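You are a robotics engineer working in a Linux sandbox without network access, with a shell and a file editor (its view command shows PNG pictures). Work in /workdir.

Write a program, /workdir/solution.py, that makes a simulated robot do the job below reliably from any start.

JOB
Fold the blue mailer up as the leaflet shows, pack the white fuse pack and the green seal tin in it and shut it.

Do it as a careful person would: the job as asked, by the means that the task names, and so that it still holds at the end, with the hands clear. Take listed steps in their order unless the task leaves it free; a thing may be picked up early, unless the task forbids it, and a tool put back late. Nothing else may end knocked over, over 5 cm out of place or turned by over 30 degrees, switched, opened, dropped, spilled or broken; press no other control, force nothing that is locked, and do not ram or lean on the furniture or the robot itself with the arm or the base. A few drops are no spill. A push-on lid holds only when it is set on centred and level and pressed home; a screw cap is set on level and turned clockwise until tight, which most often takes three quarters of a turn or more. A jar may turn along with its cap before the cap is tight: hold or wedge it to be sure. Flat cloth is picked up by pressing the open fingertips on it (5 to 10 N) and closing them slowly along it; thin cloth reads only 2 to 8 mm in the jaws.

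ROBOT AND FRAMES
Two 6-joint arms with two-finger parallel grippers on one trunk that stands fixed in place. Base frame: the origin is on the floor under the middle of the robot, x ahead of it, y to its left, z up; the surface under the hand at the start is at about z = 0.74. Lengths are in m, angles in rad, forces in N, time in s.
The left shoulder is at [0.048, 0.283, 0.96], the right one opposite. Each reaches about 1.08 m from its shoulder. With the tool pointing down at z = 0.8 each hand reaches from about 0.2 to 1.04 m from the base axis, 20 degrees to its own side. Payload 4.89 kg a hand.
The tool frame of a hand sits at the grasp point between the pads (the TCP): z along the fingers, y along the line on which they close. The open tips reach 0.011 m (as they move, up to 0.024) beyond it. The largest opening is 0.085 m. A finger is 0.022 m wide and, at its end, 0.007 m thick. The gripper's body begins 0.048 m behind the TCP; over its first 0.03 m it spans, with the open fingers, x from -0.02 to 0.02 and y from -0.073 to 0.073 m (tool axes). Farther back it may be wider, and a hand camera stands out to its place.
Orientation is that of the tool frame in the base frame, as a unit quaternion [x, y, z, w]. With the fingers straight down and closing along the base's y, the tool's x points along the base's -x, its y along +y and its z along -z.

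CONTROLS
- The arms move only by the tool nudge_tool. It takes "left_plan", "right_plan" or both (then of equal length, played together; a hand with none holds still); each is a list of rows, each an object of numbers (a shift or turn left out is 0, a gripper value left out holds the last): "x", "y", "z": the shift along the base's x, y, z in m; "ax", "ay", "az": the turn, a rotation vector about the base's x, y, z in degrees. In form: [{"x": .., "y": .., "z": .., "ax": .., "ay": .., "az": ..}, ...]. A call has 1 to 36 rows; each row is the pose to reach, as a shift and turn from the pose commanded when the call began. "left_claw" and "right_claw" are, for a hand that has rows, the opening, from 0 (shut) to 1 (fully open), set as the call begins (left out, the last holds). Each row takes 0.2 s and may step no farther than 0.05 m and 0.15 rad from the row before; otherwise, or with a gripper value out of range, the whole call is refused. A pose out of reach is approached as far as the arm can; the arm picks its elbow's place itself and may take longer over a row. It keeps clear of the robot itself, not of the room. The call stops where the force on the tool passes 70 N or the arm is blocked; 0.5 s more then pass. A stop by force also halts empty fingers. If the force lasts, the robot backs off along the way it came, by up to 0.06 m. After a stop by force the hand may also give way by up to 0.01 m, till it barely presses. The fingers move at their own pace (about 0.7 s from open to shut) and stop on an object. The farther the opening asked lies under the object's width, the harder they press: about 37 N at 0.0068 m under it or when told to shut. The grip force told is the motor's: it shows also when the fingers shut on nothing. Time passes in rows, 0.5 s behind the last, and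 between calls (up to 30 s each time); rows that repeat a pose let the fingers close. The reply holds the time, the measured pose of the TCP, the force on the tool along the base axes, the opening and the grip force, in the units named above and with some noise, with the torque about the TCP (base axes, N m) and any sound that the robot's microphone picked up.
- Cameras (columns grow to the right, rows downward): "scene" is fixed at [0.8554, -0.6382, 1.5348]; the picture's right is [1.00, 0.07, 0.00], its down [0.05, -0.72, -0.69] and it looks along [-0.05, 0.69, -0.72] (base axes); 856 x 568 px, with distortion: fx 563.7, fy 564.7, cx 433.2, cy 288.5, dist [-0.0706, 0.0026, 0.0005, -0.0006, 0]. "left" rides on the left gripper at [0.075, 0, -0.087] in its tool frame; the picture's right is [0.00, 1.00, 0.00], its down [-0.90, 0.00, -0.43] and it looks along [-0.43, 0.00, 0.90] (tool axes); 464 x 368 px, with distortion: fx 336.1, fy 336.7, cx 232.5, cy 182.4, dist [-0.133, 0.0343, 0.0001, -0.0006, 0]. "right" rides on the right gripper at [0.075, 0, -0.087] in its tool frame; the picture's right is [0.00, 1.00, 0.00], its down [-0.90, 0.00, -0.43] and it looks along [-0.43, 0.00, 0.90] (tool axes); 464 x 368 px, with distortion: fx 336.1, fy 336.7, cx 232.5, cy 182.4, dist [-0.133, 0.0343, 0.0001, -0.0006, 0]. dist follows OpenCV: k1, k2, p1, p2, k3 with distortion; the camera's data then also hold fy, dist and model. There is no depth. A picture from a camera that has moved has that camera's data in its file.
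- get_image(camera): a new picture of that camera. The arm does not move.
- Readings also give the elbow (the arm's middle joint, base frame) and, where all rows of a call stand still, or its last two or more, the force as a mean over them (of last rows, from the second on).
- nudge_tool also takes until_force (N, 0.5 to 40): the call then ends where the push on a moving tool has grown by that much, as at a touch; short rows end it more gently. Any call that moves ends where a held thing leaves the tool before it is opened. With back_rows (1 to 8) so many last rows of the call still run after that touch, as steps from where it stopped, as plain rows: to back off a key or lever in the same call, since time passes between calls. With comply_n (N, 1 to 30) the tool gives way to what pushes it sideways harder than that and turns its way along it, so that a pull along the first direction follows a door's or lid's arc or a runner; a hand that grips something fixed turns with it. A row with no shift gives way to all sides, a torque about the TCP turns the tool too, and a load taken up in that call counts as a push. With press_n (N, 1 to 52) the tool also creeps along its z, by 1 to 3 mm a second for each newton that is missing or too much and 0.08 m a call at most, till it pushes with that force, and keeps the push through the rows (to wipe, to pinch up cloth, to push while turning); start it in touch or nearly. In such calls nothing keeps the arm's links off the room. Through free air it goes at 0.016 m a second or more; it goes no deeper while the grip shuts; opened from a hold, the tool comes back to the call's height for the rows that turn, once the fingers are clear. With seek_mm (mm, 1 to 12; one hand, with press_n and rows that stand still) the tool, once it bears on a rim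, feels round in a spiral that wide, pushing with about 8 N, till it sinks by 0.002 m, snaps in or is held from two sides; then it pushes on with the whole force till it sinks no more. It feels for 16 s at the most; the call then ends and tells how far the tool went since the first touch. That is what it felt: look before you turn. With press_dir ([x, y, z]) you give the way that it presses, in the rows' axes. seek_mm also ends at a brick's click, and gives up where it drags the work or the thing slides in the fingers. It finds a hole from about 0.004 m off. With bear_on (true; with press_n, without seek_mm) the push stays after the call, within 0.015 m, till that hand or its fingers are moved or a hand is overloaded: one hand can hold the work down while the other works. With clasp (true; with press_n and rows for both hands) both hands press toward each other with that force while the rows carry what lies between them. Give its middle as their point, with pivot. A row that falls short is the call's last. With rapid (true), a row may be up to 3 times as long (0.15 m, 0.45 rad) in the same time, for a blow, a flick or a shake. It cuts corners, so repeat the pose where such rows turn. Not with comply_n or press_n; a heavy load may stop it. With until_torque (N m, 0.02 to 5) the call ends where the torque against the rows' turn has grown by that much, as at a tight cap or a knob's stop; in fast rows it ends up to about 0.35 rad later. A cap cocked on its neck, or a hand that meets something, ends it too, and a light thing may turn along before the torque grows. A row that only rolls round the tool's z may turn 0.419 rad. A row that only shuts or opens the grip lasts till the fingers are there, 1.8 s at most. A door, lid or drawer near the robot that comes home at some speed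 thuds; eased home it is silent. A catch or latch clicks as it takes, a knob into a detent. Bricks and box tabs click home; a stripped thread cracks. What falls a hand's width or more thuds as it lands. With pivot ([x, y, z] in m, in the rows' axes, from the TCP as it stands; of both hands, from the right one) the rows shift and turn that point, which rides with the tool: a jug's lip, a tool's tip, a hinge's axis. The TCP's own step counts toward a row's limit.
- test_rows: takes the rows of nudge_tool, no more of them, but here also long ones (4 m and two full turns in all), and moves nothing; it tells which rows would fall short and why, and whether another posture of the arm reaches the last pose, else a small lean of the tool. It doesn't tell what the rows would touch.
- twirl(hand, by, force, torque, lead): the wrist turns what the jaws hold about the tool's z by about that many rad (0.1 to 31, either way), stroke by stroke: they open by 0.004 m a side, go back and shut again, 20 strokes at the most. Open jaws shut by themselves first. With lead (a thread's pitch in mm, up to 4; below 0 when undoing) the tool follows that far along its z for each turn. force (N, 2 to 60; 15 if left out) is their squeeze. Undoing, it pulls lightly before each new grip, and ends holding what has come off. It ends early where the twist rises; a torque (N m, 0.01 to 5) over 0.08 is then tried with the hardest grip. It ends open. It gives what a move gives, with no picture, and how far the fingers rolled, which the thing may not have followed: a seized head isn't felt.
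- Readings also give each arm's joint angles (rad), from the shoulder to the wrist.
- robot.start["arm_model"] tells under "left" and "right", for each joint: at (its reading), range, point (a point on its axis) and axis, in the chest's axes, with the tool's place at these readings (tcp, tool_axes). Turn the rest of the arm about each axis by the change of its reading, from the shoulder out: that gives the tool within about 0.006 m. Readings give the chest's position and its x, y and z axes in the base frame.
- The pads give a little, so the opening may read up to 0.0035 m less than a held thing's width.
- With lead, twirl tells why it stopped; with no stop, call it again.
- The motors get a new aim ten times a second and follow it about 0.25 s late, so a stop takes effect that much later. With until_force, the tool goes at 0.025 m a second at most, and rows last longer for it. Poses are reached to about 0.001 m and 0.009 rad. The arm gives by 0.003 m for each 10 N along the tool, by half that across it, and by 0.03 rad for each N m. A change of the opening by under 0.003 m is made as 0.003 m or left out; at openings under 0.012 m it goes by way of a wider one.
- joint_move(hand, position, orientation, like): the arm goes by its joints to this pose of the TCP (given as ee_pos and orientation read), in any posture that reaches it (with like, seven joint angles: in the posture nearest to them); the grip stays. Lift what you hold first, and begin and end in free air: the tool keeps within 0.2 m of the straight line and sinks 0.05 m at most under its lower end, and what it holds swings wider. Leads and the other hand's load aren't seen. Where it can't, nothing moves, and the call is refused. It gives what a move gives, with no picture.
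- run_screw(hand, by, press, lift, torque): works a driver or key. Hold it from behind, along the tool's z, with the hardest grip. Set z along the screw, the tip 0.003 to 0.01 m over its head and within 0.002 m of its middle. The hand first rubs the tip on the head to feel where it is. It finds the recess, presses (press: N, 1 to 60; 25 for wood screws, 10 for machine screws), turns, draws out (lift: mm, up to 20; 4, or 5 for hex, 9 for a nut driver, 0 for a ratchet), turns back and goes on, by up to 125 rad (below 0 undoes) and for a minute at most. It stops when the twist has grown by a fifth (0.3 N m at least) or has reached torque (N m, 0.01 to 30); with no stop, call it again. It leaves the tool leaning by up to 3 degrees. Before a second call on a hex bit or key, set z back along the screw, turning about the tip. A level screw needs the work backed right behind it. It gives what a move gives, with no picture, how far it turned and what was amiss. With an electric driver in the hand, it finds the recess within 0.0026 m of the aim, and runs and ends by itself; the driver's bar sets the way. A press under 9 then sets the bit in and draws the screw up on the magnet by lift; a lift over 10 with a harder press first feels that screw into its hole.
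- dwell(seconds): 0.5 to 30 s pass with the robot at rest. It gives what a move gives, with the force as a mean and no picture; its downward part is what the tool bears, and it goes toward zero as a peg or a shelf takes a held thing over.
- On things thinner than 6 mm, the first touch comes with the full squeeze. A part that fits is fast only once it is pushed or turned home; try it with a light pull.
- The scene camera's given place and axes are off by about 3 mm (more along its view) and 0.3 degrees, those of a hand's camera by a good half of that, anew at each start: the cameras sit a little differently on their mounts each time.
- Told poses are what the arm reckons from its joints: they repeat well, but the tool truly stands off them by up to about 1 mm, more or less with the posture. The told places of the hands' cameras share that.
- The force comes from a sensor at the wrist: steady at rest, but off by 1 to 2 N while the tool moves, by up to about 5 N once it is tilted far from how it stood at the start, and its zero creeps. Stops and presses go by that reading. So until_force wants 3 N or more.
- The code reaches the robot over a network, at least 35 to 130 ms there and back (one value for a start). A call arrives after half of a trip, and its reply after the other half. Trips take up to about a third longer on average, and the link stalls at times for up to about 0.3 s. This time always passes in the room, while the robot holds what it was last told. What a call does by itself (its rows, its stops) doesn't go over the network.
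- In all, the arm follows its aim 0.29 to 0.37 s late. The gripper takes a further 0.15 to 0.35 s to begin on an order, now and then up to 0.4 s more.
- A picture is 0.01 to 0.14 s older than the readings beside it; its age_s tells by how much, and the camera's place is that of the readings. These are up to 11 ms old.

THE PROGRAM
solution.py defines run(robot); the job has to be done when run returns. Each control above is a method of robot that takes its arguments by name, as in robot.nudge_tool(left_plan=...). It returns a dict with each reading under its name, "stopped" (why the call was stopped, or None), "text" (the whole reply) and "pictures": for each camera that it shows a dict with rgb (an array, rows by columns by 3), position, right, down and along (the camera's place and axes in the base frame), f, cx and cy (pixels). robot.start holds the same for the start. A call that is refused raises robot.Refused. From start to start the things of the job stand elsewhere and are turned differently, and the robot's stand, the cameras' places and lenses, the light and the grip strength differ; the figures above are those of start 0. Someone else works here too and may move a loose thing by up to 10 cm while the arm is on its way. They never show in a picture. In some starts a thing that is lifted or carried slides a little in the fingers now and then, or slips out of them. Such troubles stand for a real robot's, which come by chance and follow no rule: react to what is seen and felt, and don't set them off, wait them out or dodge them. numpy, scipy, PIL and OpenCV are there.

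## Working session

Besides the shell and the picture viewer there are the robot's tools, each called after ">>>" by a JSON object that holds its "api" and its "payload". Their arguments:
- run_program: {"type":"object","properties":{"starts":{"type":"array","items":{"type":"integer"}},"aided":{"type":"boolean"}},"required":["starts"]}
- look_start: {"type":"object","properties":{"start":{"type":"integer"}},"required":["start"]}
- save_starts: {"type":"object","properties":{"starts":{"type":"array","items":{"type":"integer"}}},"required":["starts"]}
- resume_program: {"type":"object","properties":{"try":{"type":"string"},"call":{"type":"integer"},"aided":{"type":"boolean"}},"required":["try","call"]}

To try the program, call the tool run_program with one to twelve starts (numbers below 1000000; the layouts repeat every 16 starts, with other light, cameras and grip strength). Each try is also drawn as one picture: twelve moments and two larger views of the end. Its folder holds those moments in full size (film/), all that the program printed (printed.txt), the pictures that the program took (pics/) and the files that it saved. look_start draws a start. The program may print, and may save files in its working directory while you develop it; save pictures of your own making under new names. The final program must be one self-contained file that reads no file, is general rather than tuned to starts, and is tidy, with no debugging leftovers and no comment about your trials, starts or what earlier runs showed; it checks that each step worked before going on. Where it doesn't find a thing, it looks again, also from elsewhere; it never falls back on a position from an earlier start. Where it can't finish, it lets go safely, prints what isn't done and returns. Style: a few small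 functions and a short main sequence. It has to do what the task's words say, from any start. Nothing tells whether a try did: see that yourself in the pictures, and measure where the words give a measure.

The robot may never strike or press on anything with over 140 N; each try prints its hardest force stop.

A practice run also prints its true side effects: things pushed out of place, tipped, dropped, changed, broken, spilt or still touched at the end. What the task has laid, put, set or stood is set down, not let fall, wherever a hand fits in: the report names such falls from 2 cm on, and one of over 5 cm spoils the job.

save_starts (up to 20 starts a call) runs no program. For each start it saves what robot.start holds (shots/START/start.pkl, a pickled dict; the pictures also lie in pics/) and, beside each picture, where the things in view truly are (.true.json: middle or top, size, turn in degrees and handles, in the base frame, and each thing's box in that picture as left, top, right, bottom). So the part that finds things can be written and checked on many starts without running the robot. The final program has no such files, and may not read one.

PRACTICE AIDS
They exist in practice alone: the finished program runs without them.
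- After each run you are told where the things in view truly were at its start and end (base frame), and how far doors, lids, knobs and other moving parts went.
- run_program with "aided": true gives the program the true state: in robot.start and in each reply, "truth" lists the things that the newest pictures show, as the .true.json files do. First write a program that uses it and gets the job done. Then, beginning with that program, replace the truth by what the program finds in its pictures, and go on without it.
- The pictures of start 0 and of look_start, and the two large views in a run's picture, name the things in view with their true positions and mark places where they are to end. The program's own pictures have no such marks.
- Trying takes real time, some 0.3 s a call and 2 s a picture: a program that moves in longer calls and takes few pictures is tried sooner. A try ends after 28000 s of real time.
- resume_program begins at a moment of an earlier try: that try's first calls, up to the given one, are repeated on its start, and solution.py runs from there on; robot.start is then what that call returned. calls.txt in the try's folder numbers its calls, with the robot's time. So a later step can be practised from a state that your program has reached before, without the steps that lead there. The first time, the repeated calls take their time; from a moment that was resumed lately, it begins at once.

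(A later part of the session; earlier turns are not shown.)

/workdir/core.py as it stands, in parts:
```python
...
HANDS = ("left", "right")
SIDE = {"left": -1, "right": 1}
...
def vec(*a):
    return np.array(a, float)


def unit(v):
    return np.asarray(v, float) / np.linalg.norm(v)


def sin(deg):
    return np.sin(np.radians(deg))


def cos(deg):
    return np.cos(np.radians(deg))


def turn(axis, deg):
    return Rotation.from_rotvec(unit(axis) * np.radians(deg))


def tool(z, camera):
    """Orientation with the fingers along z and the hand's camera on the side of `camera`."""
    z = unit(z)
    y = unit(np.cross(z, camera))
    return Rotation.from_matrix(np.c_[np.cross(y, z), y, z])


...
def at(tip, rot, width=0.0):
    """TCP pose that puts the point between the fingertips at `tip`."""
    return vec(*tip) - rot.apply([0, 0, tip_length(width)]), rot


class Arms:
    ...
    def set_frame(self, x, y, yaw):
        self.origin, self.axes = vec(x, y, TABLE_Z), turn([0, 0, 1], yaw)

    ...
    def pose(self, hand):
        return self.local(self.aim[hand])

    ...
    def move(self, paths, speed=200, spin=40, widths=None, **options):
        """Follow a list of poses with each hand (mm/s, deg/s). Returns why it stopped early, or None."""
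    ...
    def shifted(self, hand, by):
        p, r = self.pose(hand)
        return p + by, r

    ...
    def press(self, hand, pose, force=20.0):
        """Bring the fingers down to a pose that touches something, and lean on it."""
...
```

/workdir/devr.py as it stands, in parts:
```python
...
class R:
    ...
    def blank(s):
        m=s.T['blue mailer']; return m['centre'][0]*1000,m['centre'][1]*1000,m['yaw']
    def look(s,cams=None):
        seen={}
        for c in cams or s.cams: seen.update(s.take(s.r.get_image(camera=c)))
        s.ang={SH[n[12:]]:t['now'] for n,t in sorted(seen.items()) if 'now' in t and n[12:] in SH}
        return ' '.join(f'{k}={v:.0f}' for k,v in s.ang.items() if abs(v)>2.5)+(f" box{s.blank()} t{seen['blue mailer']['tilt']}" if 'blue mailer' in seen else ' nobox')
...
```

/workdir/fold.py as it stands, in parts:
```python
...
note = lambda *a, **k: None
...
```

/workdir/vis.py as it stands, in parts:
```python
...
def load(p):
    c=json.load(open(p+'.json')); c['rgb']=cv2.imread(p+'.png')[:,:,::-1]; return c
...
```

```bash
cd /workdir; cat core.py; cat fold.py
```

```text
import numpy as np
from scipy.spatial.transform import Rotation

TABLE_Z = 740.0
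HANDS = ("left", "right")
SIDE = {"left": -1, "right": 1}
OTHER = {"left": "right", "right": "left"}
OPEN = 85.0


class Trouble(Exception):
    """A step did not work out."""


def vec(*a):
    return np.array(a, float)


def unit(v):
    return np.asarray(v, float) / np.linalg.norm(v)


def sin(deg):
    return np.sin(np.radians(deg))


def cos(deg):
    return np.cos(np.radians(deg))


def turn(axis, deg):
    return Rotation.from_rotvec(unit(axis) * np.radians(deg))


def tool(z, camera):
    """Orientation with the fingers along z and the hand's camera on the side of `camera`."""
    z = unit(z)
    y = unit(np.cross(z, camera))
    return Rotation.from_matrix(np.c_[np.cross(y, z), y, z])


def tip_length(width):
    """How far the fingertips reach beyond the TCP at this opening."""
    return np.sqrt(57.0 ** 2 - (width / 2 - 6.3) ** 2) - 32.5


def at(tip, rot, width=0.0):
    """TCP pose that puts the point between the fingertips at `tip`."""
    return vec(*tip) - rot.apply([0, 0, tip_length(width)]), rot


class Arms:
    """Both hands, driven in mm in a frame that lies on the table (by default the mailer's)."""

    def __init__(self, robot):
        self.robot = robot
        self.reply = robot.start
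        self.aim = {h: self.measured(h) for h in HANDS}
        self.set_frame(0, 0, 0)

    def set_frame(self, x, y, yaw):
        self.origin, self.axes = vec(x, y, TABLE_Z), turn([0, 0, 1], yaw)

    def measured(self, hand):
        return 1000 * vec(*self.reply[hand + "_ee_pos"]), Rotation.from_quat(self.reply[hand + "_orientation"])

    def local(self, pose):
        return self.axes.inv().apply(pose[0] - self.origin), self.axes.inv() * pose[1]

    def pose(self, hand):
        return self.local(self.aim[hand])

    def width(self, hand):
        return 1000 * self.reply[hand + "_grip_width"]

    def force(self, hand):
        return self.axes.inv().apply(self.reply[hand + "_contact_force"])

    def rows(self, paths, speed, spin):
        """Split paths of equal length into steps that both hands take together."""
        last, rows = {h: self.aim[h] for h in paths}, []
        for poses in zip(*paths.values()):
            goal = {h: (self.origin + self.axes.apply(p), self.axes * r) for h, (p, r) in zip(paths, poses)}
            way = {h: (goal[h][0] - last[h][0], (goal[h][1] * last[h][1].inv()).as_rotvec()) for h in paths}
            n = int(max(max(np.linalg.norm(d) / speed, np.degrees(np.linalg.norm(w)) / spin) for d, w in way.values()) * 5) + 1
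            rows += [{h: (last[h][0] + d * k / n, Rotation.from_rotvec(w * k / n) * last[h][1]) for h, (d, w) in way.items()}
                     for k in range(1, n + 1)]
            last = goal
        return rows

    def move(self, paths, speed=200, spin=40, widths=None, **options):
        """Follow a list of poses with each hand (mm/s, deg/s). Returns why it stopped early, or None."""
        n = max(map(len, paths.values()))
        rows = self.rows({h: p + p[-1:] * (n - len(p)) for h, p in paths.items()}, speed, spin)
        for first in range(0, len(rows), 36):
            part, args = rows[first:first + 36], dict(options)
            for h in paths:
                p0, r0 = self.aim[h]
                steps = [np.r_[(row[h][0] - p0) / 1000, (row[h][1] * r0.inv()).as_rotvec(degrees=True)] for row in part]
                args[h + "_plan"] = [dict(zip(("x", "y", "z", "ax", "ay", "az"), s.tolist())) for s in steps]
                if widths and h in widths:
                    args[h + "_claw"] = float(widths[h] / OPEN)
            self.reply = self.robot.nudge_tool(**args)
            short = [k for k in self.reply if "out of reach" in k]
            if self.reply["stopped"] or short:
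                self.aim.update({h: self.measured(h) for h in paths})
                print('   STOP', self.reply["stopped"], {k: self.reply[k] for k in short}, self.robot.test_rows(**{k: v for k, v in args.items() if 'plan' in k})['text'][:300] if short else '') if 'until_force' not in options else 0
                return self.reply["stopped"] or short[0]
            self.aim.update(part[-1])
        return None

    def go(self, hand, *poses, width=None, **how):
        return self.move({hand: list(poses)}, widths=None if width is None else {hand: width}, **how)

    def shifted(self, hand, by):
        p, r = self.pose(hand)
        return p + by, r

    def shift(self, hand, by, **how):
        return self.go(hand, self.shifted(hand, by), **how)

    def grip(self, widths):
        """Set the openings and wait for the fingers."""
        self.move({h: [self.pose(h)] * 4 for h in widths}, widths=widths)

    def wait(self, seconds):
        self.reply = self.robot.dwell(seconds=seconds)

    def press(self, hand, pose, force=20.0):
        """Bring the fingers down to a pose that touches something, and lean on it."""
        self.go(hand, (pose[0] + [0, 0, 6], pose[1]), speed=100)
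        free = self.force(hand)[2]
        self.go(hand, (pose[0] - [0, 0, force / 4], pose[1]), speed=20)
        for _ in range(3):
            missing = force - (self.force(hand)[2] - free)
            if abs(missing) < 4:
                break
            self.shift(hand, [0, 0, -np.clip(missing / 3, -4, 4)], speed=20)
from core import *
EDGE_Y = -30.0
note = lambda *a, **k: None

DOWN = tool([0, 0, -1], [0, -1, 0])


def from_front(lean):
    return tool([0, sin(lean), -cos(lean)], [0, -1, -1])


def from_side(hand, lean, camera=(0, -1, 0)):
    return tool([-SIDE[hand] * sin(lean), 0, -cos(lean)], camera)


def rest_pose(hand):
    return at([SIDE[hand] * 210, -90, 190], DOWN)


def on_wall(end, angle, x, up, out):
    """A point `up` the front (end=-1) or back (end=1) wall and `out` from its middle plane."""
    return vec(x, end * (59 + up * cos(angle) + out * sin(angle)), 1.5 + up * sin(angle) - out * cos(angle))


def fold_back_wall(arms):
    front, side = from_front(62), from_side("right", 68, (0, 0, 1))
    corner = front.apply([11, 0, 0])

    def seesaw(tilt):
        return at(vec(30, EDGE_Y - 65 * cos(tilt) - 3 * sin(tilt), 3 * cos(tilt) - 65 * sin(tilt)) - corner, front)

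    def scoop(angle, out=0):
        x, up, lean = (np.interp(angle, (90, 135), v) for v in ((118, 75), (130, 110), (68, 42)))
        return at(on_wall(1, angle, x + out, up, 12), from_side("right", lean, (-1, 0, 1)))

    arms.move({"left": [(seesaw(0)[0] + [0, 0, 60], front), (seesaw(0)[0] + [0, 0, 6], front)],
               "right": [at([200, 190, 90], side), at([175, 190, 17], side)]}, widths={"left": 0, "right": 0})
    arms.go("left", *map(seesaw, (0, 4, 8, 12)), speed=20)
    note('seesaw')
    arms.go("right", at([118, 190, 17], side), at([118, 190, 22], side), speed=50)
    note('under')
    hold = at(vec(30, -5, 3) - corner, front)
    arms.go("left", seesaw(6), seesaw(-10), (hold[0] + [0, 0, 30], front), speed=50)
    note('off')
    arms.press("left", hold, 22)
    note('held')
    for a in (60, 100):
        arms.go("right", *map(scoop, range(a - 40, a + 1, 10)), speed=60)
        note('raised')
    arms.go("right", *map(scoop, range(105, 141, 5)), speed=40)
    note('over')
    arms.wait(25)
    note('set')
    arms.go("right", *map(scoop, range(130, 59, -10)), scoop(60, 70), speed=100)
    arms.shift("left", [0, 0, 15], speed=30)
    arms.move({"left": [arms.shifted("left", [0, -60, 80]), rest_pose("left")], "right": [at([230, 60, 170], side), rest_pose("right")]})
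    note('back wall')


def hold_base(arms, hand, x, y, rot=None):
    rot = from_side(hand, 15, (SIDE[hand], 0, 0)) if rot is None else rot
    pose = at(vec(x, y, 3) - rot.apply([11, 0, 0]) * [0, 0, 1], rot)
    arms.go(hand, (pose[0] + [0, 0, 110], rot), width=0)
    arms.press(hand, pose, 22)


def leave_base(arms, hand):
    arms.shift(hand, [0, 0, 12], speed=30)
    arms.go(hand, arms.shifted(hand, [0, 0, 105]), rest_pose(hand))


def fold_front_wall(arms):
    front = from_front(55)

    def push(angle):
        return at(on_wall(-1, angle, 40, 48, 3.5), front)

    hold_base(arms, "left", -30, 14, DOWN)
    arms.go("right", at([60, -190, 40], front), at([40, -145, -28], front), push(-30), width=0)
    note('below')
    arms.go("right", *map(push, range(-20, 61, 10)), speed=40)
    note('raised')
    arms.go("right", *map(push, range(70, 141, 10)), speed=30)
    note('over')
    arms.wait(25)
    note('set')
    arms.go("right", *map(push, range(130, 49, -10)), at([60, -150, 90], front), speed=80)
    arms.go("right", rest_pose("right"))
    leave_base(arms, "left")
    note('front wall')


def fold_ear(arms, hand, end, wall=78):
    g = SIDE[hand]

    def push(angle):
        rot = turn([0, 0, 1], g * end * np.interp(angle, (0, 150), (10, -25))) * from_side(hand, 52)
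        return at(on_wall(end, wall, g * (95 + 44 * cos(angle) + 5 * sin(angle)), 18, 12 * cos(angle) - 44 * sin(angle)), rot)

    start = push(-20)
    arms.go(hand, (start[0] + [g * 55, 0, 45], start[1]), start, speed=150)
    arms.go(hand, *map(push, range(0, 46, 15)), speed=50)
    note('ear 45')
    arms.go(hand, *map(push, range(60, 91, 15)), speed=50)
    note('ear 90')
    arms.go(hand, *map(push, range(100, 161, 10)), speed=40)
    note('ear over')
    arms.wait(5)
    arms.go(hand, *map(push, range(150, 59, -30)), at([g * 190, 0, 60], from_side(hand, 52)), speed=100)
    note('ear')


def fold_ears(arms, hand):
    g = SIDE[hand]
    hold_base(arms, OTHER[hand], -g * 35, 0)
    arms.go(hand, at([g * 200, 0, 80], from_side(hand, 52)), width=0)
    fold_ear(arms, hand, 1)
    fold_ear(arms, hand, -1)


def fold_side_wall(arms, hand):
    g = SIDE[hand]
    scoop = turn([0, 0, 1], -g * 35) * from_side(hand, 62)

    def lift(angle):
        rot = turn([0, 0, 1], -g * np.interp(angle, (10, 50), (35, 0))) * from_side(hand, 62)
        y, up = np.interp(angle, (15, 50), (-52, 0)), np.interp(angle, (30, 70), (112, 90))
        return at([g * (98.3 + up * cos(angle) + 12 * sin(angle)), y, 1.5 + up * sin(angle) - 12 * cos(angle)], rot)

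    def roll(angle):
        """The inner finger leads the inner wall round; the outer one stays outside the outer wall."""
        lean = np.interp(angle, (0, 90, 180), (62, 30, 0))
        along = np.interp(angle, (90, 180), (52, 36))
        hinge = np.interp(angle, (0, 90, 180), (98.3, 95, 91.4)), np.interp(angle, (0, 90, 180), (70, 68, 64.5))
        x = hinge[0] - along * sin(angle) + 1.5 * cos(angle)
        z = hinge[1] + along * cos(angle) + 1.5 * sin(angle)
        width = 66 if angle <= 90 else (100 - x) / cos(lean)
        return at(vec(g * x, 0, z) - width / 2 * vec(-g * cos(lean), 0, sin(lean)), from_side(hand, lean), width), width

    arms.go(hand, at([g * 250, -95, 40], scoop), at([g * 240, -75, -8], scoop), lift(-5), speed=120, width=0)
    note('below')
    arms.go(hand, *map(lift, range(0, 41, 10)), speed=60)
    note('40')
    arms.go(hand, *map(lift, range(50, 81, 10)), speed=60)
    note('80')
    start = roll(0)[0]
    arms.go(hand, (start[0] + [g * 25, 0, -8], start[1]), speed=60)
    arms.go(hand, start, width=66, speed=40)
    note('opened')
    for a in (30, 60, 90):
        arms.go(hand, roll(a - 15)[0], roll(a)[0], speed=50, spin=25)
        note(f'r{a}')
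    for a in (115, 135, 150, 165):
        pose, width = roll(a)
        arms.go(hand, pose, width=width, speed=40, spin=25)
        note(f'r{a}')
    arms.go(hand, roll(180)[0], width=0, speed=30, spin=20)
    arms.wait(1)
    note('pinch')
    arms.grip({hand: 25})
    arms.go(hand, arms.shifted(hand, [0, 0, 70]), rest_pose(hand))
    leave_base(arms, OTHER[hand])
    note('side wall')
```

```bash
cd /workdir; cat cage.py; cat ds.py; cat devr.py; cat solution.py
```

```text
from core import *
import fold
ARM_BASE = {"left": vec(60, 420), "right": vec(60, -420)}
PIVOT = vec(0, 55)
CORNERS = [vec(149, 59.5), vec(-149, 59.5), vec(-149, -59.5), vec(149, -59.5)]
TIP_POINTS = np.array([(x, y, z) for x in np.linspace(-11, 11, 23) for y in np.linspace(-6.5, 6.5, 14) for z in (0, -1, -2, -3)])


def wrap(deg):
    return (deg + 180) % 360 - 180


def spun(v, deg):
    return turn([0, 0, 1], deg).apply([v[0], v[1], 0])[:2]


def reaching(hand, xy, camera):
    """Fingers down with the camera toward the azimuth `camera`, leaning as far as it takes to reach xy."""
    out = xy - ARM_BASE[hand]
    lean = np.degrees(np.arcsin(np.clip((np.linalg.norm(out) - 895) / 266, 0, 0.8)))
    return turn([out[1], -out[0], 0], lean) * tool([0, 0, -1], [cos(camera), sin(camera), 0])


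def corner_pose(hand, blank, corner, camera, gap, z):
    """Closed fingertips standing in a concave corner of the blank, `gap` from both edges."""
    x, y, yaw = blank
    rot = reaching(hand, vec(x, y) + spun(corner, yaw), yaw + camera)
    points = (turn([0, 0, 1], -yaw) * rot).apply(TIP_POINTS)
    low = points[:, 2].min()
    foot = points[points[:, 2] < low + 2.4, :2] * np.sign(corner)
    return at([*vec(x, y) + spun(corner + np.sign(corner) * (gap - foot.min(0)), yaw), z - low], rot)


def plan_slide(blank, goal):
    """The corners for the two hands, and the blank's poses on its way toward the goal."""
    need = wrap(goal[2] - blank[2])
    sense = 1 if need > 0 else -1
    corner = vec(149, -sense * 59.5)
    start = wrap(np.degrees(np.arctan2(corner[1], corner[0])) + blank[2] - 90)
    if not -100 <= sense * start < 80:
        corner, start = -corner, wrap(start + 180)
    by = np.clip(start + need, -92, 92) - start
    here, there = (vec(*p[:2]) + spun(PIVOT, p[2]) for p in (blank, goal))
    way = [(here + (there - here) * k, blank[2]) for k in np.linspace(0, 1, 8)]
    way += [(there, blank[2] + by * k) for k in np.linspace(0, 1, int(abs(by) / 5) + 2)[1:]]
    return {"left": corner, "right": -corner}, [(*p - spun(PIVOT, yaw), yaw) for p, yaw in way]


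def stand_by(arms):
    arms.set_frame(0, 0, 0)
    arms.move({h: [at([560, -SIDE[h] * 220, 190], tool([0, 0, -1], [-1, 0, 0]))] for h in HANDS})


def slide_blank(arms, blank, goal):
    arms.set_frame(0, 0, 0)
    corners, way = plan_slide(blank, goal)

    camera = 90 if cos((way[0][2] + way[-1][2]) / 2 + 90) < 0 else -90

    def poses(steps, gap, z):
        return {h: [corner_pose(h, p, corners[h], camera, gap, z) for p in steps] for h in HANDS}

    arms.move(poses(way[:1], 9, 60), widths={"left": 0, "right": 0})
    arms.move(poses(way[:1], 9, 8), speed=100)
    arms.move(poses(way[:1], 9, 0.8), speed=30)
    arms.move(poses(way[:1], vec(1.5, 0.5), 0.8), speed=15)
    arms.move(poses(way, vec(1.5, 0.5), 0.8), speed=35, spin=20)
    print('end', [np.round(arms.local(arms.measured(h))[0] - arms.pose(h)[0], 1) for h in HANDS], [arms.force(h) for h in HANDS])
    arms.move({h: poses(way[-1:], 6, 2)[h] + poses(way[-1:], 6, 100)[h] for h in HANDS}, speed=100)
    stand_by(arms)
    fold.note('slid')
"""Run steps of fold.py in my own model."""
import sys,pickle,numpy as np,cv2,sim,core,fold
np.set_printoptions(precision=1,suppress=True,linewidth=200)
class Run:
    def __init__(s,state=None,views=((0,35),(90,8)),half=.2,n=250,**kw):
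        s.S=pickle.load(open(f'view/{state}.pk','rb')) if state else sim.Sim(c=(.575-fold.EDGE_Y/1000,0),**kw)
        s.S.start=s.S.reply(None); s.a=core.Arms(s.S); s.ims=[]; s.views=views; s.half=half; s.n=n; s.only=None
        for h in core.HANDS: s.a.aim[h]=(s.S.cmd[h[0]][0]*1000,s.S.cmd[h[0]][1])
        s.locate(); fold.note=s.note; s.S.hits={}; s.S.warn={}
    def locate(s):
        p,yaw,_=s.S.box(); s.a.set_frame(p[0]*1000,p[1]*1000,yaw)
    def note(s,tag,**k):
        S=s.S; p,yaw,tilt=S.box(); d=s.a.axes.inv().apply(p*1000-s.a.origin)
        print(f"{tag:9s}",' '.join(f'{k}={v:.0f}' for k,v in S.angles().items() if abs(v)>2.5),'| box',d[:2],f'{yaw+90:.1f} t{tilt:.0f}',S.latched or '',S.warn or '')
        print('      ',' '.join(f'{k}:{v:.0f}' for k,v in S.hits.items() if v>.5)); S.hits={}; S.warn={}
        if s.only is None or tag in s.only:
            ims=[S.render(az,el,s.half,s.n) for az,el in s.views]; cv2.putText(ims[0],tag,(3,14),0,.45,(0,0,200),1); s.ims.append(np.vstack(ims))
    def done(s,state=None,cols=6):
        if state: s.S.save(f'view/{state}.pk')
        if s.ims:
            im=s.ims+[s.ims[0]*0+255]*(-len(s.ims)%min(cols,len(s.ims))); cv2.imwrite('view/a.png',np.vstack([np.hstack(im[i:i+cols]) for i in range(0,len(im),cols)]))
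"""Real-sim dev helper: truth-based locate, notes."""
import numpy as np, core, fold
from dev import SH
np.set_printoptions(precision=1,suppress=True,linewidth=200)
class R:
    def __init__(s,robot,looks=(),cams=('scene',)):
        s.r=robot; s.a=core.Arms(robot); s.T={}; s.looks=looks; s.cams=cams; s.take(robot.start); fold.note=s.note; s.n=0
        for name in ('nudge_tool','dwell','get_image'): s.wrap(name)
    def wrap(s,name):
        f=getattr(s.r,name)
        def g(**k):
            s.n+=1; o=f(**k)
            odd={k:v for k,v in o.items() if 'sound' in k or 'heard' in k or 'click' in str(k)}
            if odd or (name!='get_image' and ('click' in o['text'] or 'thud' in o['text'])): print('   SOUND',s.n,odd or [l for l in o['text'].split('\n') if 'click' in l or 'thud' in l])
            return o
        try: setattr(s.r,name,g)
        except Exception as e: print('nowrap',e)
    def take(s,st):
        tr=st.get('truth',[]); tr=tr if isinstance(tr,list) else tr['things']
        for t in tr: s.T[t['name']]=t
        return {t['name']:t for t in tr}
    def blank(s):
        m=s.T['blue mailer']; return m['centre'][0]*1000,m['centre'][1]*1000,m['yaw']
    def look(s,cams=None):
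        seen={}
        for c in cams or s.cams: seen.update(s.take(s.r.get_image(camera=c)))
        s.ang={SH[n[12:]]:t['now'] for n,t in sorted(seen.items()) if 'now' in t and n[12:] in SH}
        return ' '.join(f'{k}={v:.0f}' for k,v in s.ang.items() if abs(v)>2.5)+(f" box{s.blank()} t{seen['blue mailer']['tilt']}" if 'blue mailer' in seen else ' nobox')
    def locate(s):
        print('#',s.n,s.look()); s.a.set_frame(*s.blank())
    def note(s,tag,**k):
        a=s.a; F=' '.join(f'{h[0]}{np.round(a.force(h)).astype(int)}' for h in core.HANDS)
        print(s.n,tag,F,s.look() if s.looks is True or tag in s.looks else '')
import sys; sys.path.insert(0,'/workdir')
from devr import *
import cage
from core import *
def run(robot):
    r=R(robot); a=r.a
    r.locate(); a.set_frame(0,0,0); b=r.blank()
    corners,way=cage.plan_slide(b,(612,0,-90))
    def poses(steps,gap,z): return {h:[cage.corner_pose(h,p,corners[h],-90,gap,z) for p in steps] for h in HANDS}
    a.move(poses(way[:1],9,60),widths={"left":0,"right":0}); a.move(poses(way[:1],9,5),speed=100); a.move(poses(way[:1],9,.8),speed=20)
    a.move(poses(way[:1],vec(1.5,.5),.8),speed=15); r.look(('left',)); n=0
    for k in range(1,13):
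        a.move(poses([(b[0]-6*k,b[1],b[2])],vec(1.5,.5),.8),speed=35)
        e=[np.round(a.local(a.measured(h))[0]-a.pose(h)[0],1) for h in HANDS]
        print(k,e,[a.force(h) for h in HANDS],r.look(('left',)) if e[0][2]>.4 or k%4==0 else '')
        n+=e[0][2]>.4
        if n>2: break
    a.move({h:[a.shifted(h,[0,0,100])] for h in HANDS}); a.set_frame(605,0,-90)
    a.move({h:[fold.rest_pose(h)] for h in HANDS})
    def test(h,p,R):
        p0,R0=a.aim[h]; p=a.origin+a.axes.apply(at(p,R)[0]); R=a.axes*R
        row=dict(zip(("x","y","z","ax","ay","az"),np.r_[(p-p0)/1000,(R*R0.inv()).as_rotvec(degrees=True)].tolist()))
        t=robot.test_rows(**{h+'_plan':[row]})['text']; return t[t.find('short by'):][:17] if 'short' in t else 'ok'
    for h in HANDS:
      for lean,az in ((40,0),(50,0),(62,0),(50,25),(62,20),(55,40)):
        print(h,lean,az,[test(h,[SIDE[h]*x,y,z],turn([0,0,1],SIDE[h]*az)*fold.from_front(lean)) for x,y,z in ((-30,-95,-5),(40,-105,-28),(40,-145,-28))])
```

```bash
cd /workdir; ls runs; ls shots/0 shots/0/pics; cat shots/0/pics/000_scene.true.json | python3 -c "
import json,sys
d=json.load(sys.stdin)
d=d if isinstance(d,list) else d['things']
for t in d: print(json.dumps(t)[:420])
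"
```

```text
002_start0
003_start13
004_start13
005_start13
006_start13
007_start13
008_start13
009_start13
010_start13
011_start13
012_start13
013_start13
014_start15
015_start13
016_start13
017_start13
018_start13
019_start13
shots/0:
pics
start.pkl

shots/0/pics:
000_left.json
000_left.png
000_left.true.json
000_right.json
000_right.png
000_right.true.json
000_scene.json
000_scene.png
000_scene.true.json
{"name": "blue mailer", "centre": [0.848, 0.099, 0.741], "size": [0.196, 0.118, 0.003], "yaw": 125.0, "tilt": 0, "foot_top_z": [0.74, 0.743], "box": [405, 257, 513, 346]}
{"name": "white fuse pack", "centre": [0.86, 0.373, 0.749], "size": [0.1, 0.045, 0.019], "yaw": 157.0, "tilt": 0, "foot_top_z": [0.74, 0.759], "box": [444, 192, 492, 222]}
{"name": "blue mailer inside", "top": [0.844, 0.097, 0.743], "size": [0.152, 0.091], "yaw": 125.0}
{"name": "green seal tin", "centre": [0.828, -0.282, 0.749], "size": [0.054, 0.054, 0.018], "yaw": -148.0, "tilt": 0, "foot_top_z": [0.74, 0.758], "box": [414, 466, 451, 505]}
{"name": "blue mailer left lid wing", "centre": [0.762, -0.094, 0.741], "handles": [[0.765, -0.12, 0.741]], "moves": "turns", "axis": [-0.82, -0.57, 0.0], "pivot": [0.751, -0.074, 0.741], "now": 0.0, "shut_open": [90.0, 0.0], "box": [369, 356, 425, 401]}
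{"name": "blue mailer tuck flap", "centre": [0.63, -0.051, 0.741], "handles": [[0.613, -0.063, 0.741]], "moves": "turns", "axis": [-0.57, 0.82, 0.0], "pivot": [0.653, -0.035, 0.741], "now": -0.0, "shut_open": [90.0, 0.0], "box": [309, 318, 363, 392]}
{"name": "blue mailer right back ear", "centre": [0.706, 0.148, 0.741], "handles": [[0.697, 0.167, 0.741]], "moves": "turns", "axis": [0.82, 0.57, 0.0], "pivot": [0.719, 0.125, 0.741], "now": 0.0, "shut_open": [90.0, 0.0], "box": [373, 263, 405, 290]}
{"name": "blue mailer right inner wall", "centre": [0.735, 0.263, 0.741], "handles": [[0.722, 0.282, 0.741]], "moves": "turns", "axis": [0.82, 0.57, 0.0], "pivot": [0.753, 0.237, 0.741], "now": 0.0, "shut_open": [90.0, 0.0], "box": [379, 223, 438, 256]}
{"name": "blue mailer right lid wing", "centre": [0.637, 0.088, 0.741], "handles": [[0.614, 0.1, 0.741]], "moves": "turns", "axis": [0.82, 0.57, 0.0], "pivot": [0.652, 0.07, 0.741], "now": 0.0, "shut_open": [90.0, 0.0], "box": [327, 285, 378, 314]}
{"name": "blue mailer right wall top", "centre": [0.754, 0.235, 0.741], "moves": "turns", "axis": [0.82, 0.57, 0.0], "pivot": [0.756, 0.232, 0.741], "now": 0.0, "shut_open": [90.0, 0.0], "box": [390, 239, 439, 259]}
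{"name": "blue mailer right outer wall", "centre": [0.774, 0.206, 0.741], "moves": "turns", "axis": [0.82, 0.57, 0.0], "pivot": [0.792, 0.18, 0.741], "now": -0.0, "shut_open": [90.0, 0.0], "box": [390, 239, 456, 278]}
{"name": "blue mailer lid", "centre": [0.7, -0.003, 0.741], "moves": "turns", "axis": [-0.57, 0.82, 0.0], "pivot": [0.747, 0.03, 0.741], "now": -0.0, "shut_open": [90.0, 0.0], "box": [325, 293, 424, 384]}
{"name": "blue mailer left back ear", "centre": [0.843, -0.052, 0.741], "handles": [[0.858, -0.066, 0.741]], "moves": "turns", "axis": [-0.82, -0.57, 0.0], "pivot": [0.826, -0.031, 0.741], "now": 0.0, "shut_open": [90.0, 0.0], "box": [428, 345, 472, 378]}
{"name": "blue mailer back wall", "centre": [0.773, 0.047, 0.741], "moves": "turns", "axis": [-0.57, 0.82, 0.0], "pivot": [0.799, 0.065, 0.741], "now": -0.0, "shut_open": [90.0, 0.0], "box": [378, 279, 458, 359]}
{"name": "blue mailer right front ear", "centre": [0.853, 0.249, 0.741], "handles": [[0.838, 0.264, 0.741]], "moves": "turns", "axis": [0.82, 0.57, 0.0], "pivot": [0.869, 0.229, 0.741], "now": -0.0, "shut_open": [90.0, 0.0], "box": [445, 235, 481, 257]}
{"name": "blue mailer left inner wall", "centre": [0.961, -0.065, 0.741], "handles": [[0.974, -0.085, 0.741]], "moves": "turns", "axis": [-0.82, -0.57, 0.0], "pivot": [0.943, -0.04, 0.741], "now": 0.0, "shut_open": [90.0, 0.0], "box": [481, 346, 554, 399]}
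```

View /workdir/shots/13/pics/000_scene.png

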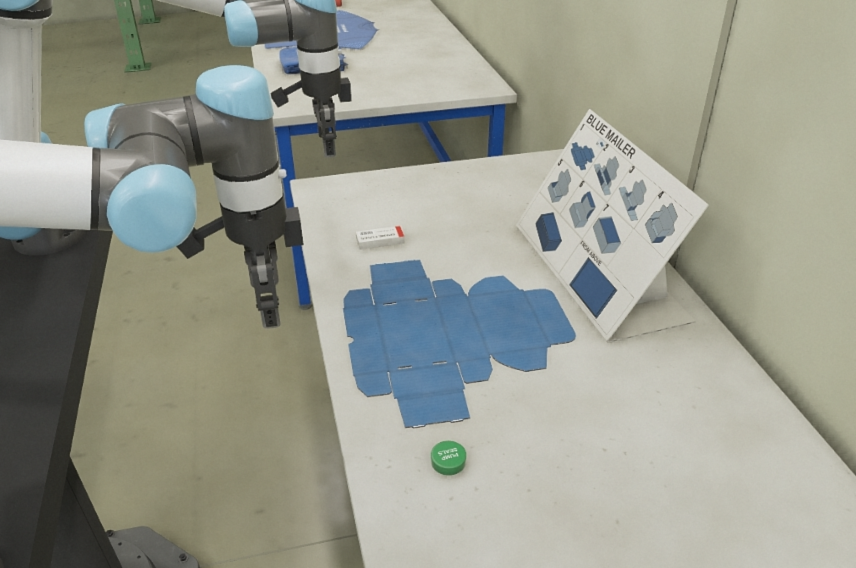

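```bash
cd /workdir; ls runs/016_start13 runs/016_start13/pics runs/012_start13; cat runs/016_start13/printed.txt | head -60; cat runs/016_start13/calls.txt | head -20
```

```text
runs/012_start13:
calls.txt
film
film.png
pics
printed.txt
solution.py

runs/016_start13:
calls.txt
film
film.png
pics
printed.txt
solution.py

runs/016_start13/pics:
000_left.json
000_left.png
000_right.json
000_right.png
000_scene.json
000_scene.png
002_scene.json
002_scene.png
008_scene.json
008_scene.png
010_scene.json
010_scene.png
012_scene.json
012_scene.png
014_scene.json
014_scene.png
016_scene.json
016_scene.png
018_scene.json
018_scene.png
020_scene.json
020_scene.png
022_scene.json
022_scene.png
024_scene.json
024_scene.png
027_scene.json
027_scene.png
032_scene.json
032_scene.png
039_scene.json
039_scene.png
048_scene.json
048_scene.png
054_scene.json
054_scene.png
# 1  box(750.0, -7.0, -93.0) t0
[750.  -7. -93.] [array([-0.1, -0.1, -0.3]), array([-0.1, -0.3, -0.4])] [array([ 0.1, -0.4, -0.3]), array([ 0.2, -0.2,  0. ])]  box(750.0, -7.0, -93.0) t0
[730.  -6. -93.] [array([-0. ,  0.2,  0.9]), array([-0.2, -0.4, -0.1])] [array([1. , 0.6, 2.2]), array([ 0.6, -0.9, -0.4])]  box(733.0, -6.0, -92.0) t0
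[711.  -4. -93.] [array([0.4, 0.2, 2.4]), array([ 0. , -0.6,  0.3])] [array([ 2.2, -0.3,  5.9]), array([ 0.5, -0.7,  0. ])]  box(719.0, -4.0, -92.0) t0
[691.  -3. -93.] [array([0.8, 0.8, 2.3]), array([-0.2, -0.3,  0.4])] [array([3.3, 0.3, 6. ]), array([ 0.3, -1.5,  1.4])]  box(704.0, -2.0, -91.0) t0
[671.  -1. -93.] [array([0.5, 0.1, 2.5]), array([-0.4, -0.2,  0. ])] [array([ 2.6, -0.4,  5.7]), array([ 0.1, -0.5,  0.3])]  box(689.0, -1.0, -91.0) t0
[651.   0. -93.] [array([ 0.9, -0.7,  2.3]), array([ 0.3, -0.5,  0.1])] [array([2.6, 0.1, 5.9]), array([ 0.8, -0.4, -0.3])]  box(675.0, 1.0, -91.0) t0
[632.   1. -93.] [array([ 0.5, -0.4,  2.5]), array([-0.5, -0.2,  0. ])] [array([2.1, 0.5, 6. ]), array([ 0.6, -1. , -0.6])]  box(660.0, 3.0, -91.0) t0
[612.   3. -93.] [array([ 0.1, -0.6,  2.4]), array([ 0.3, -0.3,  0. ])] [array([2.8, 0. , 6.2]), array([ 0.7, -0.3, -0.7])]  box(645.0, 4.0, -90.0) t0
[612.   0. -90.] [array([ 0.6, -0.7,  2.4]), array([ 0.2, -0.3,  0.3])] [array([ 2.7, -2.1,  7.2]), array([ 0.1,  0.1, -0.1])]  box(641.0, 4.0, -88.0) t0
# 25  box(642.0, 5.0, -88.0) t0
28 seesaw l[-1 -1  3] r[0 1 1] 
29 under l[ 0 -1  3] r[1 2 0] F=-3 box(637.0, 5.0, -88.0) t19
31 off l[-1 -1  1] r[ 1  1 -1] 
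35 held l[-3 -1 24] r[ 1  2 -1] B=10 lid=5 Rw=14 box(641.0, 5.0, -88.0) t0
37 raised l[-4 -2 24] r[ 2  3 -2] 
38 raised l[-3 -2 24] r[2 3 1] 
   STOP None {'right hand out of reach, approached as far as the arm can': 'row 22 (row 22: joint 6 at its end (1 is at the shoulder); short by 0.003 m and 0.14 rad)'} right hand would fall short: row 2, 3, 4, 5, 6, 7, 8, 9, 10, 11, 12, 13, 14, 15, 16, 17, 18, 19, 20, 21, 22, 23, 24, 25, 26, 27, 28, 29, 30, 31, 32, 33, 34, 35 (row 2: joint 6 at its end (1 is at the shoulder); short by 0.006 m and 0.035 rad; another posture of the arm reaches the last pose)
39 over l[-3 -1 24] r[0 2 2] 
40 set l[-3 -1 24] r[1 1 1] B=124 lid=5 Rw=8 box(641.0, 5.0, -88.0) t0
   STOP None {'right hand out of reach, approached as far as the arm can': 'row 1 (row 1: joint 6 at its end (1 is at the shoulder); short by 0.002 m and 0.122 rad)'} right hand would fall short: row 1, 2, 3, 4, 5, 6, 7, 8, 9, 10, 11, 12, 13, 14, 15, 16, 17, 18, 19, 20, 21, 22, 23, 24 (row 1: joint 6 at its end (1 is at the shoulder); short by 0.002 m and 0.122 rad; another posture of the arm reaches the last pose)
44 back wall l[0 0 0] r[0 1 0] Rw=8 box(599.0, 1.0, -114.0) t0
1 1.5 s nudge_tool
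2 1.5 s get_image
3 4.0 s nudge_tool
4 5.3 s nudge_tool
5 6.3 s nudge_tool
6 7.4 s nudge_tool
7 7.4 s get_image
8 8.5 s nudge_tool
9 8.6 s get_image
10 9.7 s nudge_tool
11 9.7 s get_image
12 10.8 s nudge_tool
13 10.9 s get_image
14 12.0 s nudge_tool
15 12.0 s get_image
16 13.1 s nudge_tool
17 13.4 s get_image
18 14.5 s nudge_tool
19 14.5 s get_image
20 15.6 s nudge_tool
```

```bash
cd /workdir; head -14 runs/019_start13/printed.txt | cut -c1-220; echo; cat runs/018_start13/solution.py; head -30 runs/018_start13/printed.txt | cut -c1-220; echo; cat runs/017_start13/solution.py;  head -30 runs/017_start13/printed.txt | cut -c1-220
```

```text
# 0  box(750.0, -7.0, -93.0) t0
1 [array([0.1, 0. , 0.3]), array([ 0. , -0.1,  0. ])] [array([ 0.4,  0.5, -0.3]), array([ 0.2, -0.5,  0.5])] 
2 [array([ 0.3,  0.3, -0.1]), array([0.1, 0.5, 1.6])] [array([-0.2, -0.4, -0.4]), array([ 1.5, -0.5,  2.2])] 
3 [array([ 0.1, -0.2,  0.7]), array([-0.2, -0.3,  1.3])] [array([0.8, 0.1, 0. ]), array([ 2.3, -1.5,  4.3])]  box(736.0, -8.0, -91.0) t0
4 [array([0.3, 0.3, 0.3]), array([0.5, 0.1, 1.5])] [array([0.2, 0. , 0.3]), array([ 1.9, -0.8,  4.3])]  box(731.0, -9.0, -91.0) t0
5 [array([0.2, 0.3, 0.4]), array([0.1, 0.2, 1.4])] [array([0.6, 0.2, 0.7]), array([ 1.3, -0.8,  3.1])] 
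6 [array([0.2, 0.2, 0.5]), array([ 0.1, -0. ,  1.7])] [array([ 0.2,  0.1, -0.3]), array([2.6, 0. , 4. ])]  box(719.0, -9.0, -91.0) t0
7 [array([ 0.5,  0.3, -0.1]), array([0.5, 0.1, 1.4])] [array([ 0.8,  1.6, -0.6]), array([ 1.6, -1.7,  5.2])] 
8 [array([ 0.5, -0.5, -0.1]), array([ 0.3, -0.2,  1.6])] [array([ 0.6,  0.6, -0.3]), array([ 2.3, -0.4,  5.2])]  box(708.0, -10.0, -91.0) t0
9 [array([-0. ,  0.4, -0.2]), array([0.7, 0.4, 1.5])] [array([0.6, 0.4, 0. ]), array([ 2.3, -1.3,  4.4])] 
10 [array([-0.1,  0.1, -0.4]), array([-0.1, -0.1,  1.4])] [array([ 0.3, -0.3, -0.3]), array([ 2.9, -0.4,  4.8])] 
11 [array([-0. ,  0.1,  0.3]), array([0.3, 0.6, 1.3])] [array([ 0.4,  0.9, -0.2]), array([ 1.4, -0.7,  4.5])] 
12 [array([ 0.3, -0.2,  0. ]), array([ 0.2, -0.2,  1.4])] [array([0.3, 0.9, 0.1]), array([ 2.4, -1. ,  5.2])]  box(685.0, -10.0, -90.0) t0
left 40 0 ['ok', 'ok', 'ok']

import sys; sys.path.insert(0,'/workdir')
from devr import *
import cage
def run(robot):
    r=R(robot,looks=('under','set','ear over','ear','back wall','front wall','slid')); a=r.a
    cage.stand_by(a); r.locate()
    cage.slide_blank(a,r.blank(),(612,0,-90))
    a.set_frame(*r.blank())
    fold.fold_back_wall(a); a.set_frame(*r.blank())
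    fold.fold_front_wall(a); a.set_frame(*r.blank())
    fold.fold_ears(a,'right')
# 1  box(750.0, -7.0, -93.0) t0
end [array([ 0.5, -0.3,  2.1]), array([-0.6,  0.2, -0.5])] [array([ 2.1, -0.5,  4. ]), array([-0.1, -0.3, -0.1])]
9 slid l[ 0 -1  0] r[0 0 0]  box(631.0, -4.0, -85.0) t0
12 seesaw l[-1 -1  2] r[1 1 1] 
13 under l[-1 -2  3] r[1 2 0] F=-4 box(638.0, -10.0, -91.0) t14
15 off l[-1 -1  1] r[1 1 0] 
19 held l[-1  1 23] r[ 2  2 -1] 
20 raised l[-2  2 23] r[ 2  3 -1] 
21 raised l[-1  1 23] r[2 2 0] 
22 over l[-1  1 24] r[0 3 2] 
23 set l[-3 -1 26] r[1 3 2] B=136 lid=7 Rw=12 box(639.0, -10.0, -90.0) t0
27 back wall l[0 0 0] r[0 1 0] Rw=12 box(638.0, -10.0, -90.0) t0
   STOP None {'right hand out of reach, approached as far as the arm can': "row 8 (row 8: the arm would meet the robot's body; short by 0.026 m and 0.0 rad)"} right hand would fall short: row 1, 2, 3, 4, 5, 6, 7, 8, 9, 1
33 below l[-2 -5 20] r[1 0 0] 
   STOP None {'right hand out of reach, approached as far as the arm can': "row 1 (row 1: the arm would meet the robot's body; short by 0.007 m and 0.0 rad)"} right hand would fall short: row 1, 2, 3, 4, 5, 6, 7, 8, 9, 1
34 raised l[-2 -6 20] r[1 0 0] 
35 over l[-2 -5 20] r[0 0 1] 
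36 set l[-2 -4 20] r[0 0 0] B=78 box(639.0, -10.0, -90.0) t0
41 front wall l[0 0 0] r[0 0 0] Rw=12 box(639.0, -10.0, -90.0) t0
49 ear 45 l[-1 -4 21] r[1 2 0] 
50 ear 90 l[-1 -4 21] r[1 1 0] 
51 ear over l[-1 -4 21] r[1 0 1] B=72 Rbe=155 Rw=12 box(639.0, -10.0, -90.0) t0
54 ear l[-1 -3 20] r[0 1 0] B=72 Rbe=91 Rw=12 box(639.0, -10.0, -91.0) t0
57 ear 45 l[-1 -3 20] r[0 1 0] 
58 ear 90 l[-1 -3 21] r[1 0 0] 
59 ear over l[-1 -4 20] r[0 2 0] B=72 Rbe=91 box(640.0, -10.0, -91.0) t0
62 ear l[-1 -3 21] r[0 1 0] B=72 Rbe=91 Rw=12 box(640.0, -10.0, -91.0) t0

import sys; sys.path.insert(0,'/workdir')
from devr import *
import cage
from core import *
def run(robot):
    r=R(robot); a=r.a
    cage.stand_by(a); r.locate()
    for name,az,z,sp,X in (('xface',0,.3,50,159),('yface',90,.3,50,163),('corner slow',20,.3,12,160),('corner fast',20,.3,50,160),('corner far',20,.3,50,195),('xface hi',0,1.2,50,159)):
        def P(y,zz): return {h:[at([SIDE[h]*X,y,zz],turn([0,0,1],SIDE[h]*az)*fold.DOWN)] for h in HANDS}
        x0=r.blank()[0]
        a.move(P(80,25),widths={'left':0,'right':0}); a.move(P(80,z),speed=40); a.move(P(48,z),speed=sp)
        o=[np.round(a.local(a.measured(h))[0]-a.pose(h)[0],1) for h in HANDS],[a.force(h) for h in HANDS]
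        a.move(P(55,10),speed=40); r.look(); print(name,*o,x0-r.blank()[0],r.blank()); a.set_frame(*r.blank())
# 1  box(750.0, -7.0, -93.0) t0
xface [array([-0.2,  0.1,  0. ]), array([-0.2, -0.2,  0. ])] [array([ 0.4,  0.2, -0.2]), array([0.5, 0.3, 0.3])] 24.0 (726.0, -6.0, -93.0)
yface [array([-0.2,  0.2,  0.2]), array([-0.2,  0.7,  1.9])] [array([0.2, 0.2, 0.2]), array([0.3, 2.1, 3.4])] 17.0 (709.0, -5.0, -92.0)
corner slow [array([-0.4,  0. ,  0.2]), array([-0.1, -0.6, -0.2])] [array([ 0.2,  0. , -0.8]), array([0.4, 0.7, 0. ])] 25.0 (684.0, -4.0, -92.0)
corner fast [array([ 0.1,  0.3, -0.2]), array([-0.1,  0.9,  1.9])] [array([ 0.6, -0.3,  0. ]), array([0.7, 2.8, 3.2])] 24.0 (660.0, -3.0, -92.0)
corner far [array([0.1, 0. , 0.3]), array([ 0.1, -0.3,  0.1])] [array([0.5, 0.4, 0. ]), array([-0. ,  0.3, -0.4])] 19.0 (641.0, -2.0, -92.0)
xface hi [array([ 0.1, -0. ,  0.4]), array([-0.2, -0.3,  0.3])] [array([ 0.3,  0.1, -0.1]), array([ 0.4,  1.2, -0.5])] 24.0 (617.0, -2.0, -92.0)
```

```bash
cd /workdir
python3 - <<'E'
import re
s=open('/workdir/core.py').read()
old=s[s.index('    def press(self'):]
new='''    def press(self, poses, force=20.0):
        """Bring the fingers down to poses that touch something, and lean on it."""
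        self.move({h: [(p + [0, 0, 6], r)] for h, (p, r) in poses.items()}, speed=100)
        free = {h: self.force(h)[2] for h in poses}
        self.move({h: [(p - [0, 0, force / 4], r)] for h, (p, r) in poses.items()}, speed=20)
        for _ in range(3):
            missing = {h: force - (self.force(h)[2] - free[h]) for h in poses}
            if max(map(abs, missing.values())) < 4:
                break
            self.move({h: [self.shifted(h, [0, 0, -np.clip(m / 3, -4, 4)])] for h, m in missing.items()}, speed=20)
'''
open('/workdir/core.py','w').write(s.replace(old,new))
f=open('/workdir/fold.py').read()
f=f.replace('arms.press("left", hold, 22)','arms.press({"left": hold}, 22)').replace('arms.press(hand, pose, 22)','arms.press({hand: pose}, 22)')
open('/workdir/fold.py','w').write(f)
E
cat > drag.py <<'E'
from core import *
import fold
ARM_BASE = {"left": vec(60, 420), "right": vec(60, -420)}
PIVOT = vec(0, 55)


def wrap(deg):
    return (deg + 180) % 360 - 180


def spun(v, deg):
    return turn([0, 0, 1], deg).apply([v[0], v[1], 0])[:2]


def stand_by(arms):
    arms.set_frame(0, 0, 0)
    arms.move({h: [at([560, -SIDE[h] * 220, 190], tool([0, 0, -1], [-1, 0, 0]))] for h in HANDS})


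def drag_blank(arms, centre, shift, angle, force=16, speed=50):
    """Press on the blank either side of `centre` and move the two fingers as one."""
    def poses(k, z):
        out = {}
        for h in HANDS:
            xy = centre + k * shift + spun([0, -SIDE[h] * 100], (k - 0.5) * angle)
            away = unit(xy - ARM_BASE[h])
            rot = tool([*away * sin(12), -cos(12)], [*-away, 0])
            out[h] = at(vec(*xy, z) - rot.apply([11, 0, 0]) * [0, 0, 1], rot)
        return out

    arms.set_frame(0, 0, 0)
    arms.move({h: [p] for h, p in poses(0, 50).items()}, widths={"left": 0, "right": 0})
    arms.press(poses(0, 3), force)
    sink = {h: arms.pose(h)[0] - p[0] for h, p in poses(0, 3).items()}
    way = [poses(k, 3) for k in np.linspace(0, 1, int(abs(angle) / 10) + 2)]
    arms.move({h: [(w[h][0] + sink[h], w[h][1]) for w in way] for h in HANDS}, speed=speed)
    fold.note('dragged')
    arms.move({h: [p] for h, p in poses(1, 8).items()}, speed=40)
    arms.move({h: [p] for h, p in poses(1, 50).items()})
E
cat > solution.py <<'E'
import sys; sys.path.insert(0,'/workdir')
from devr import *
import drag
from drag import *
def run(robot):
    r=R(robot); a=r.a
    stand_by(a); r.look()
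    for it,(force,speed) in enumerate(((16,50),(16,50),(25,50),(16,25),(16,50),(16,50),(16,50))):
        b=r.blank(); c=vec(*b[:2])+spun(PIVOT,b[2]); need=wrap(-90-b[2])
        goal=vec(765,0) if abs(need)>20 else vec(660,0)
        if abs(need)<1.5 and np.abs(c-goal).max()<3: break
        ang=np.clip(need/.8,-100,100) if c[0]<790 else 0; sh=(goal-c)/.8
        drag_blank(a,c,sh,ang,force,speed); r.look()
        b2=r.blank(); c2=vec(*b2[:2])+spun(PIVOT,b2[2])
        print(force,speed,'cmd',sh,round(ang),'got',c2-c,wrap(b2[2]-b[2]),b2)
E
```

```text
(no output)
```

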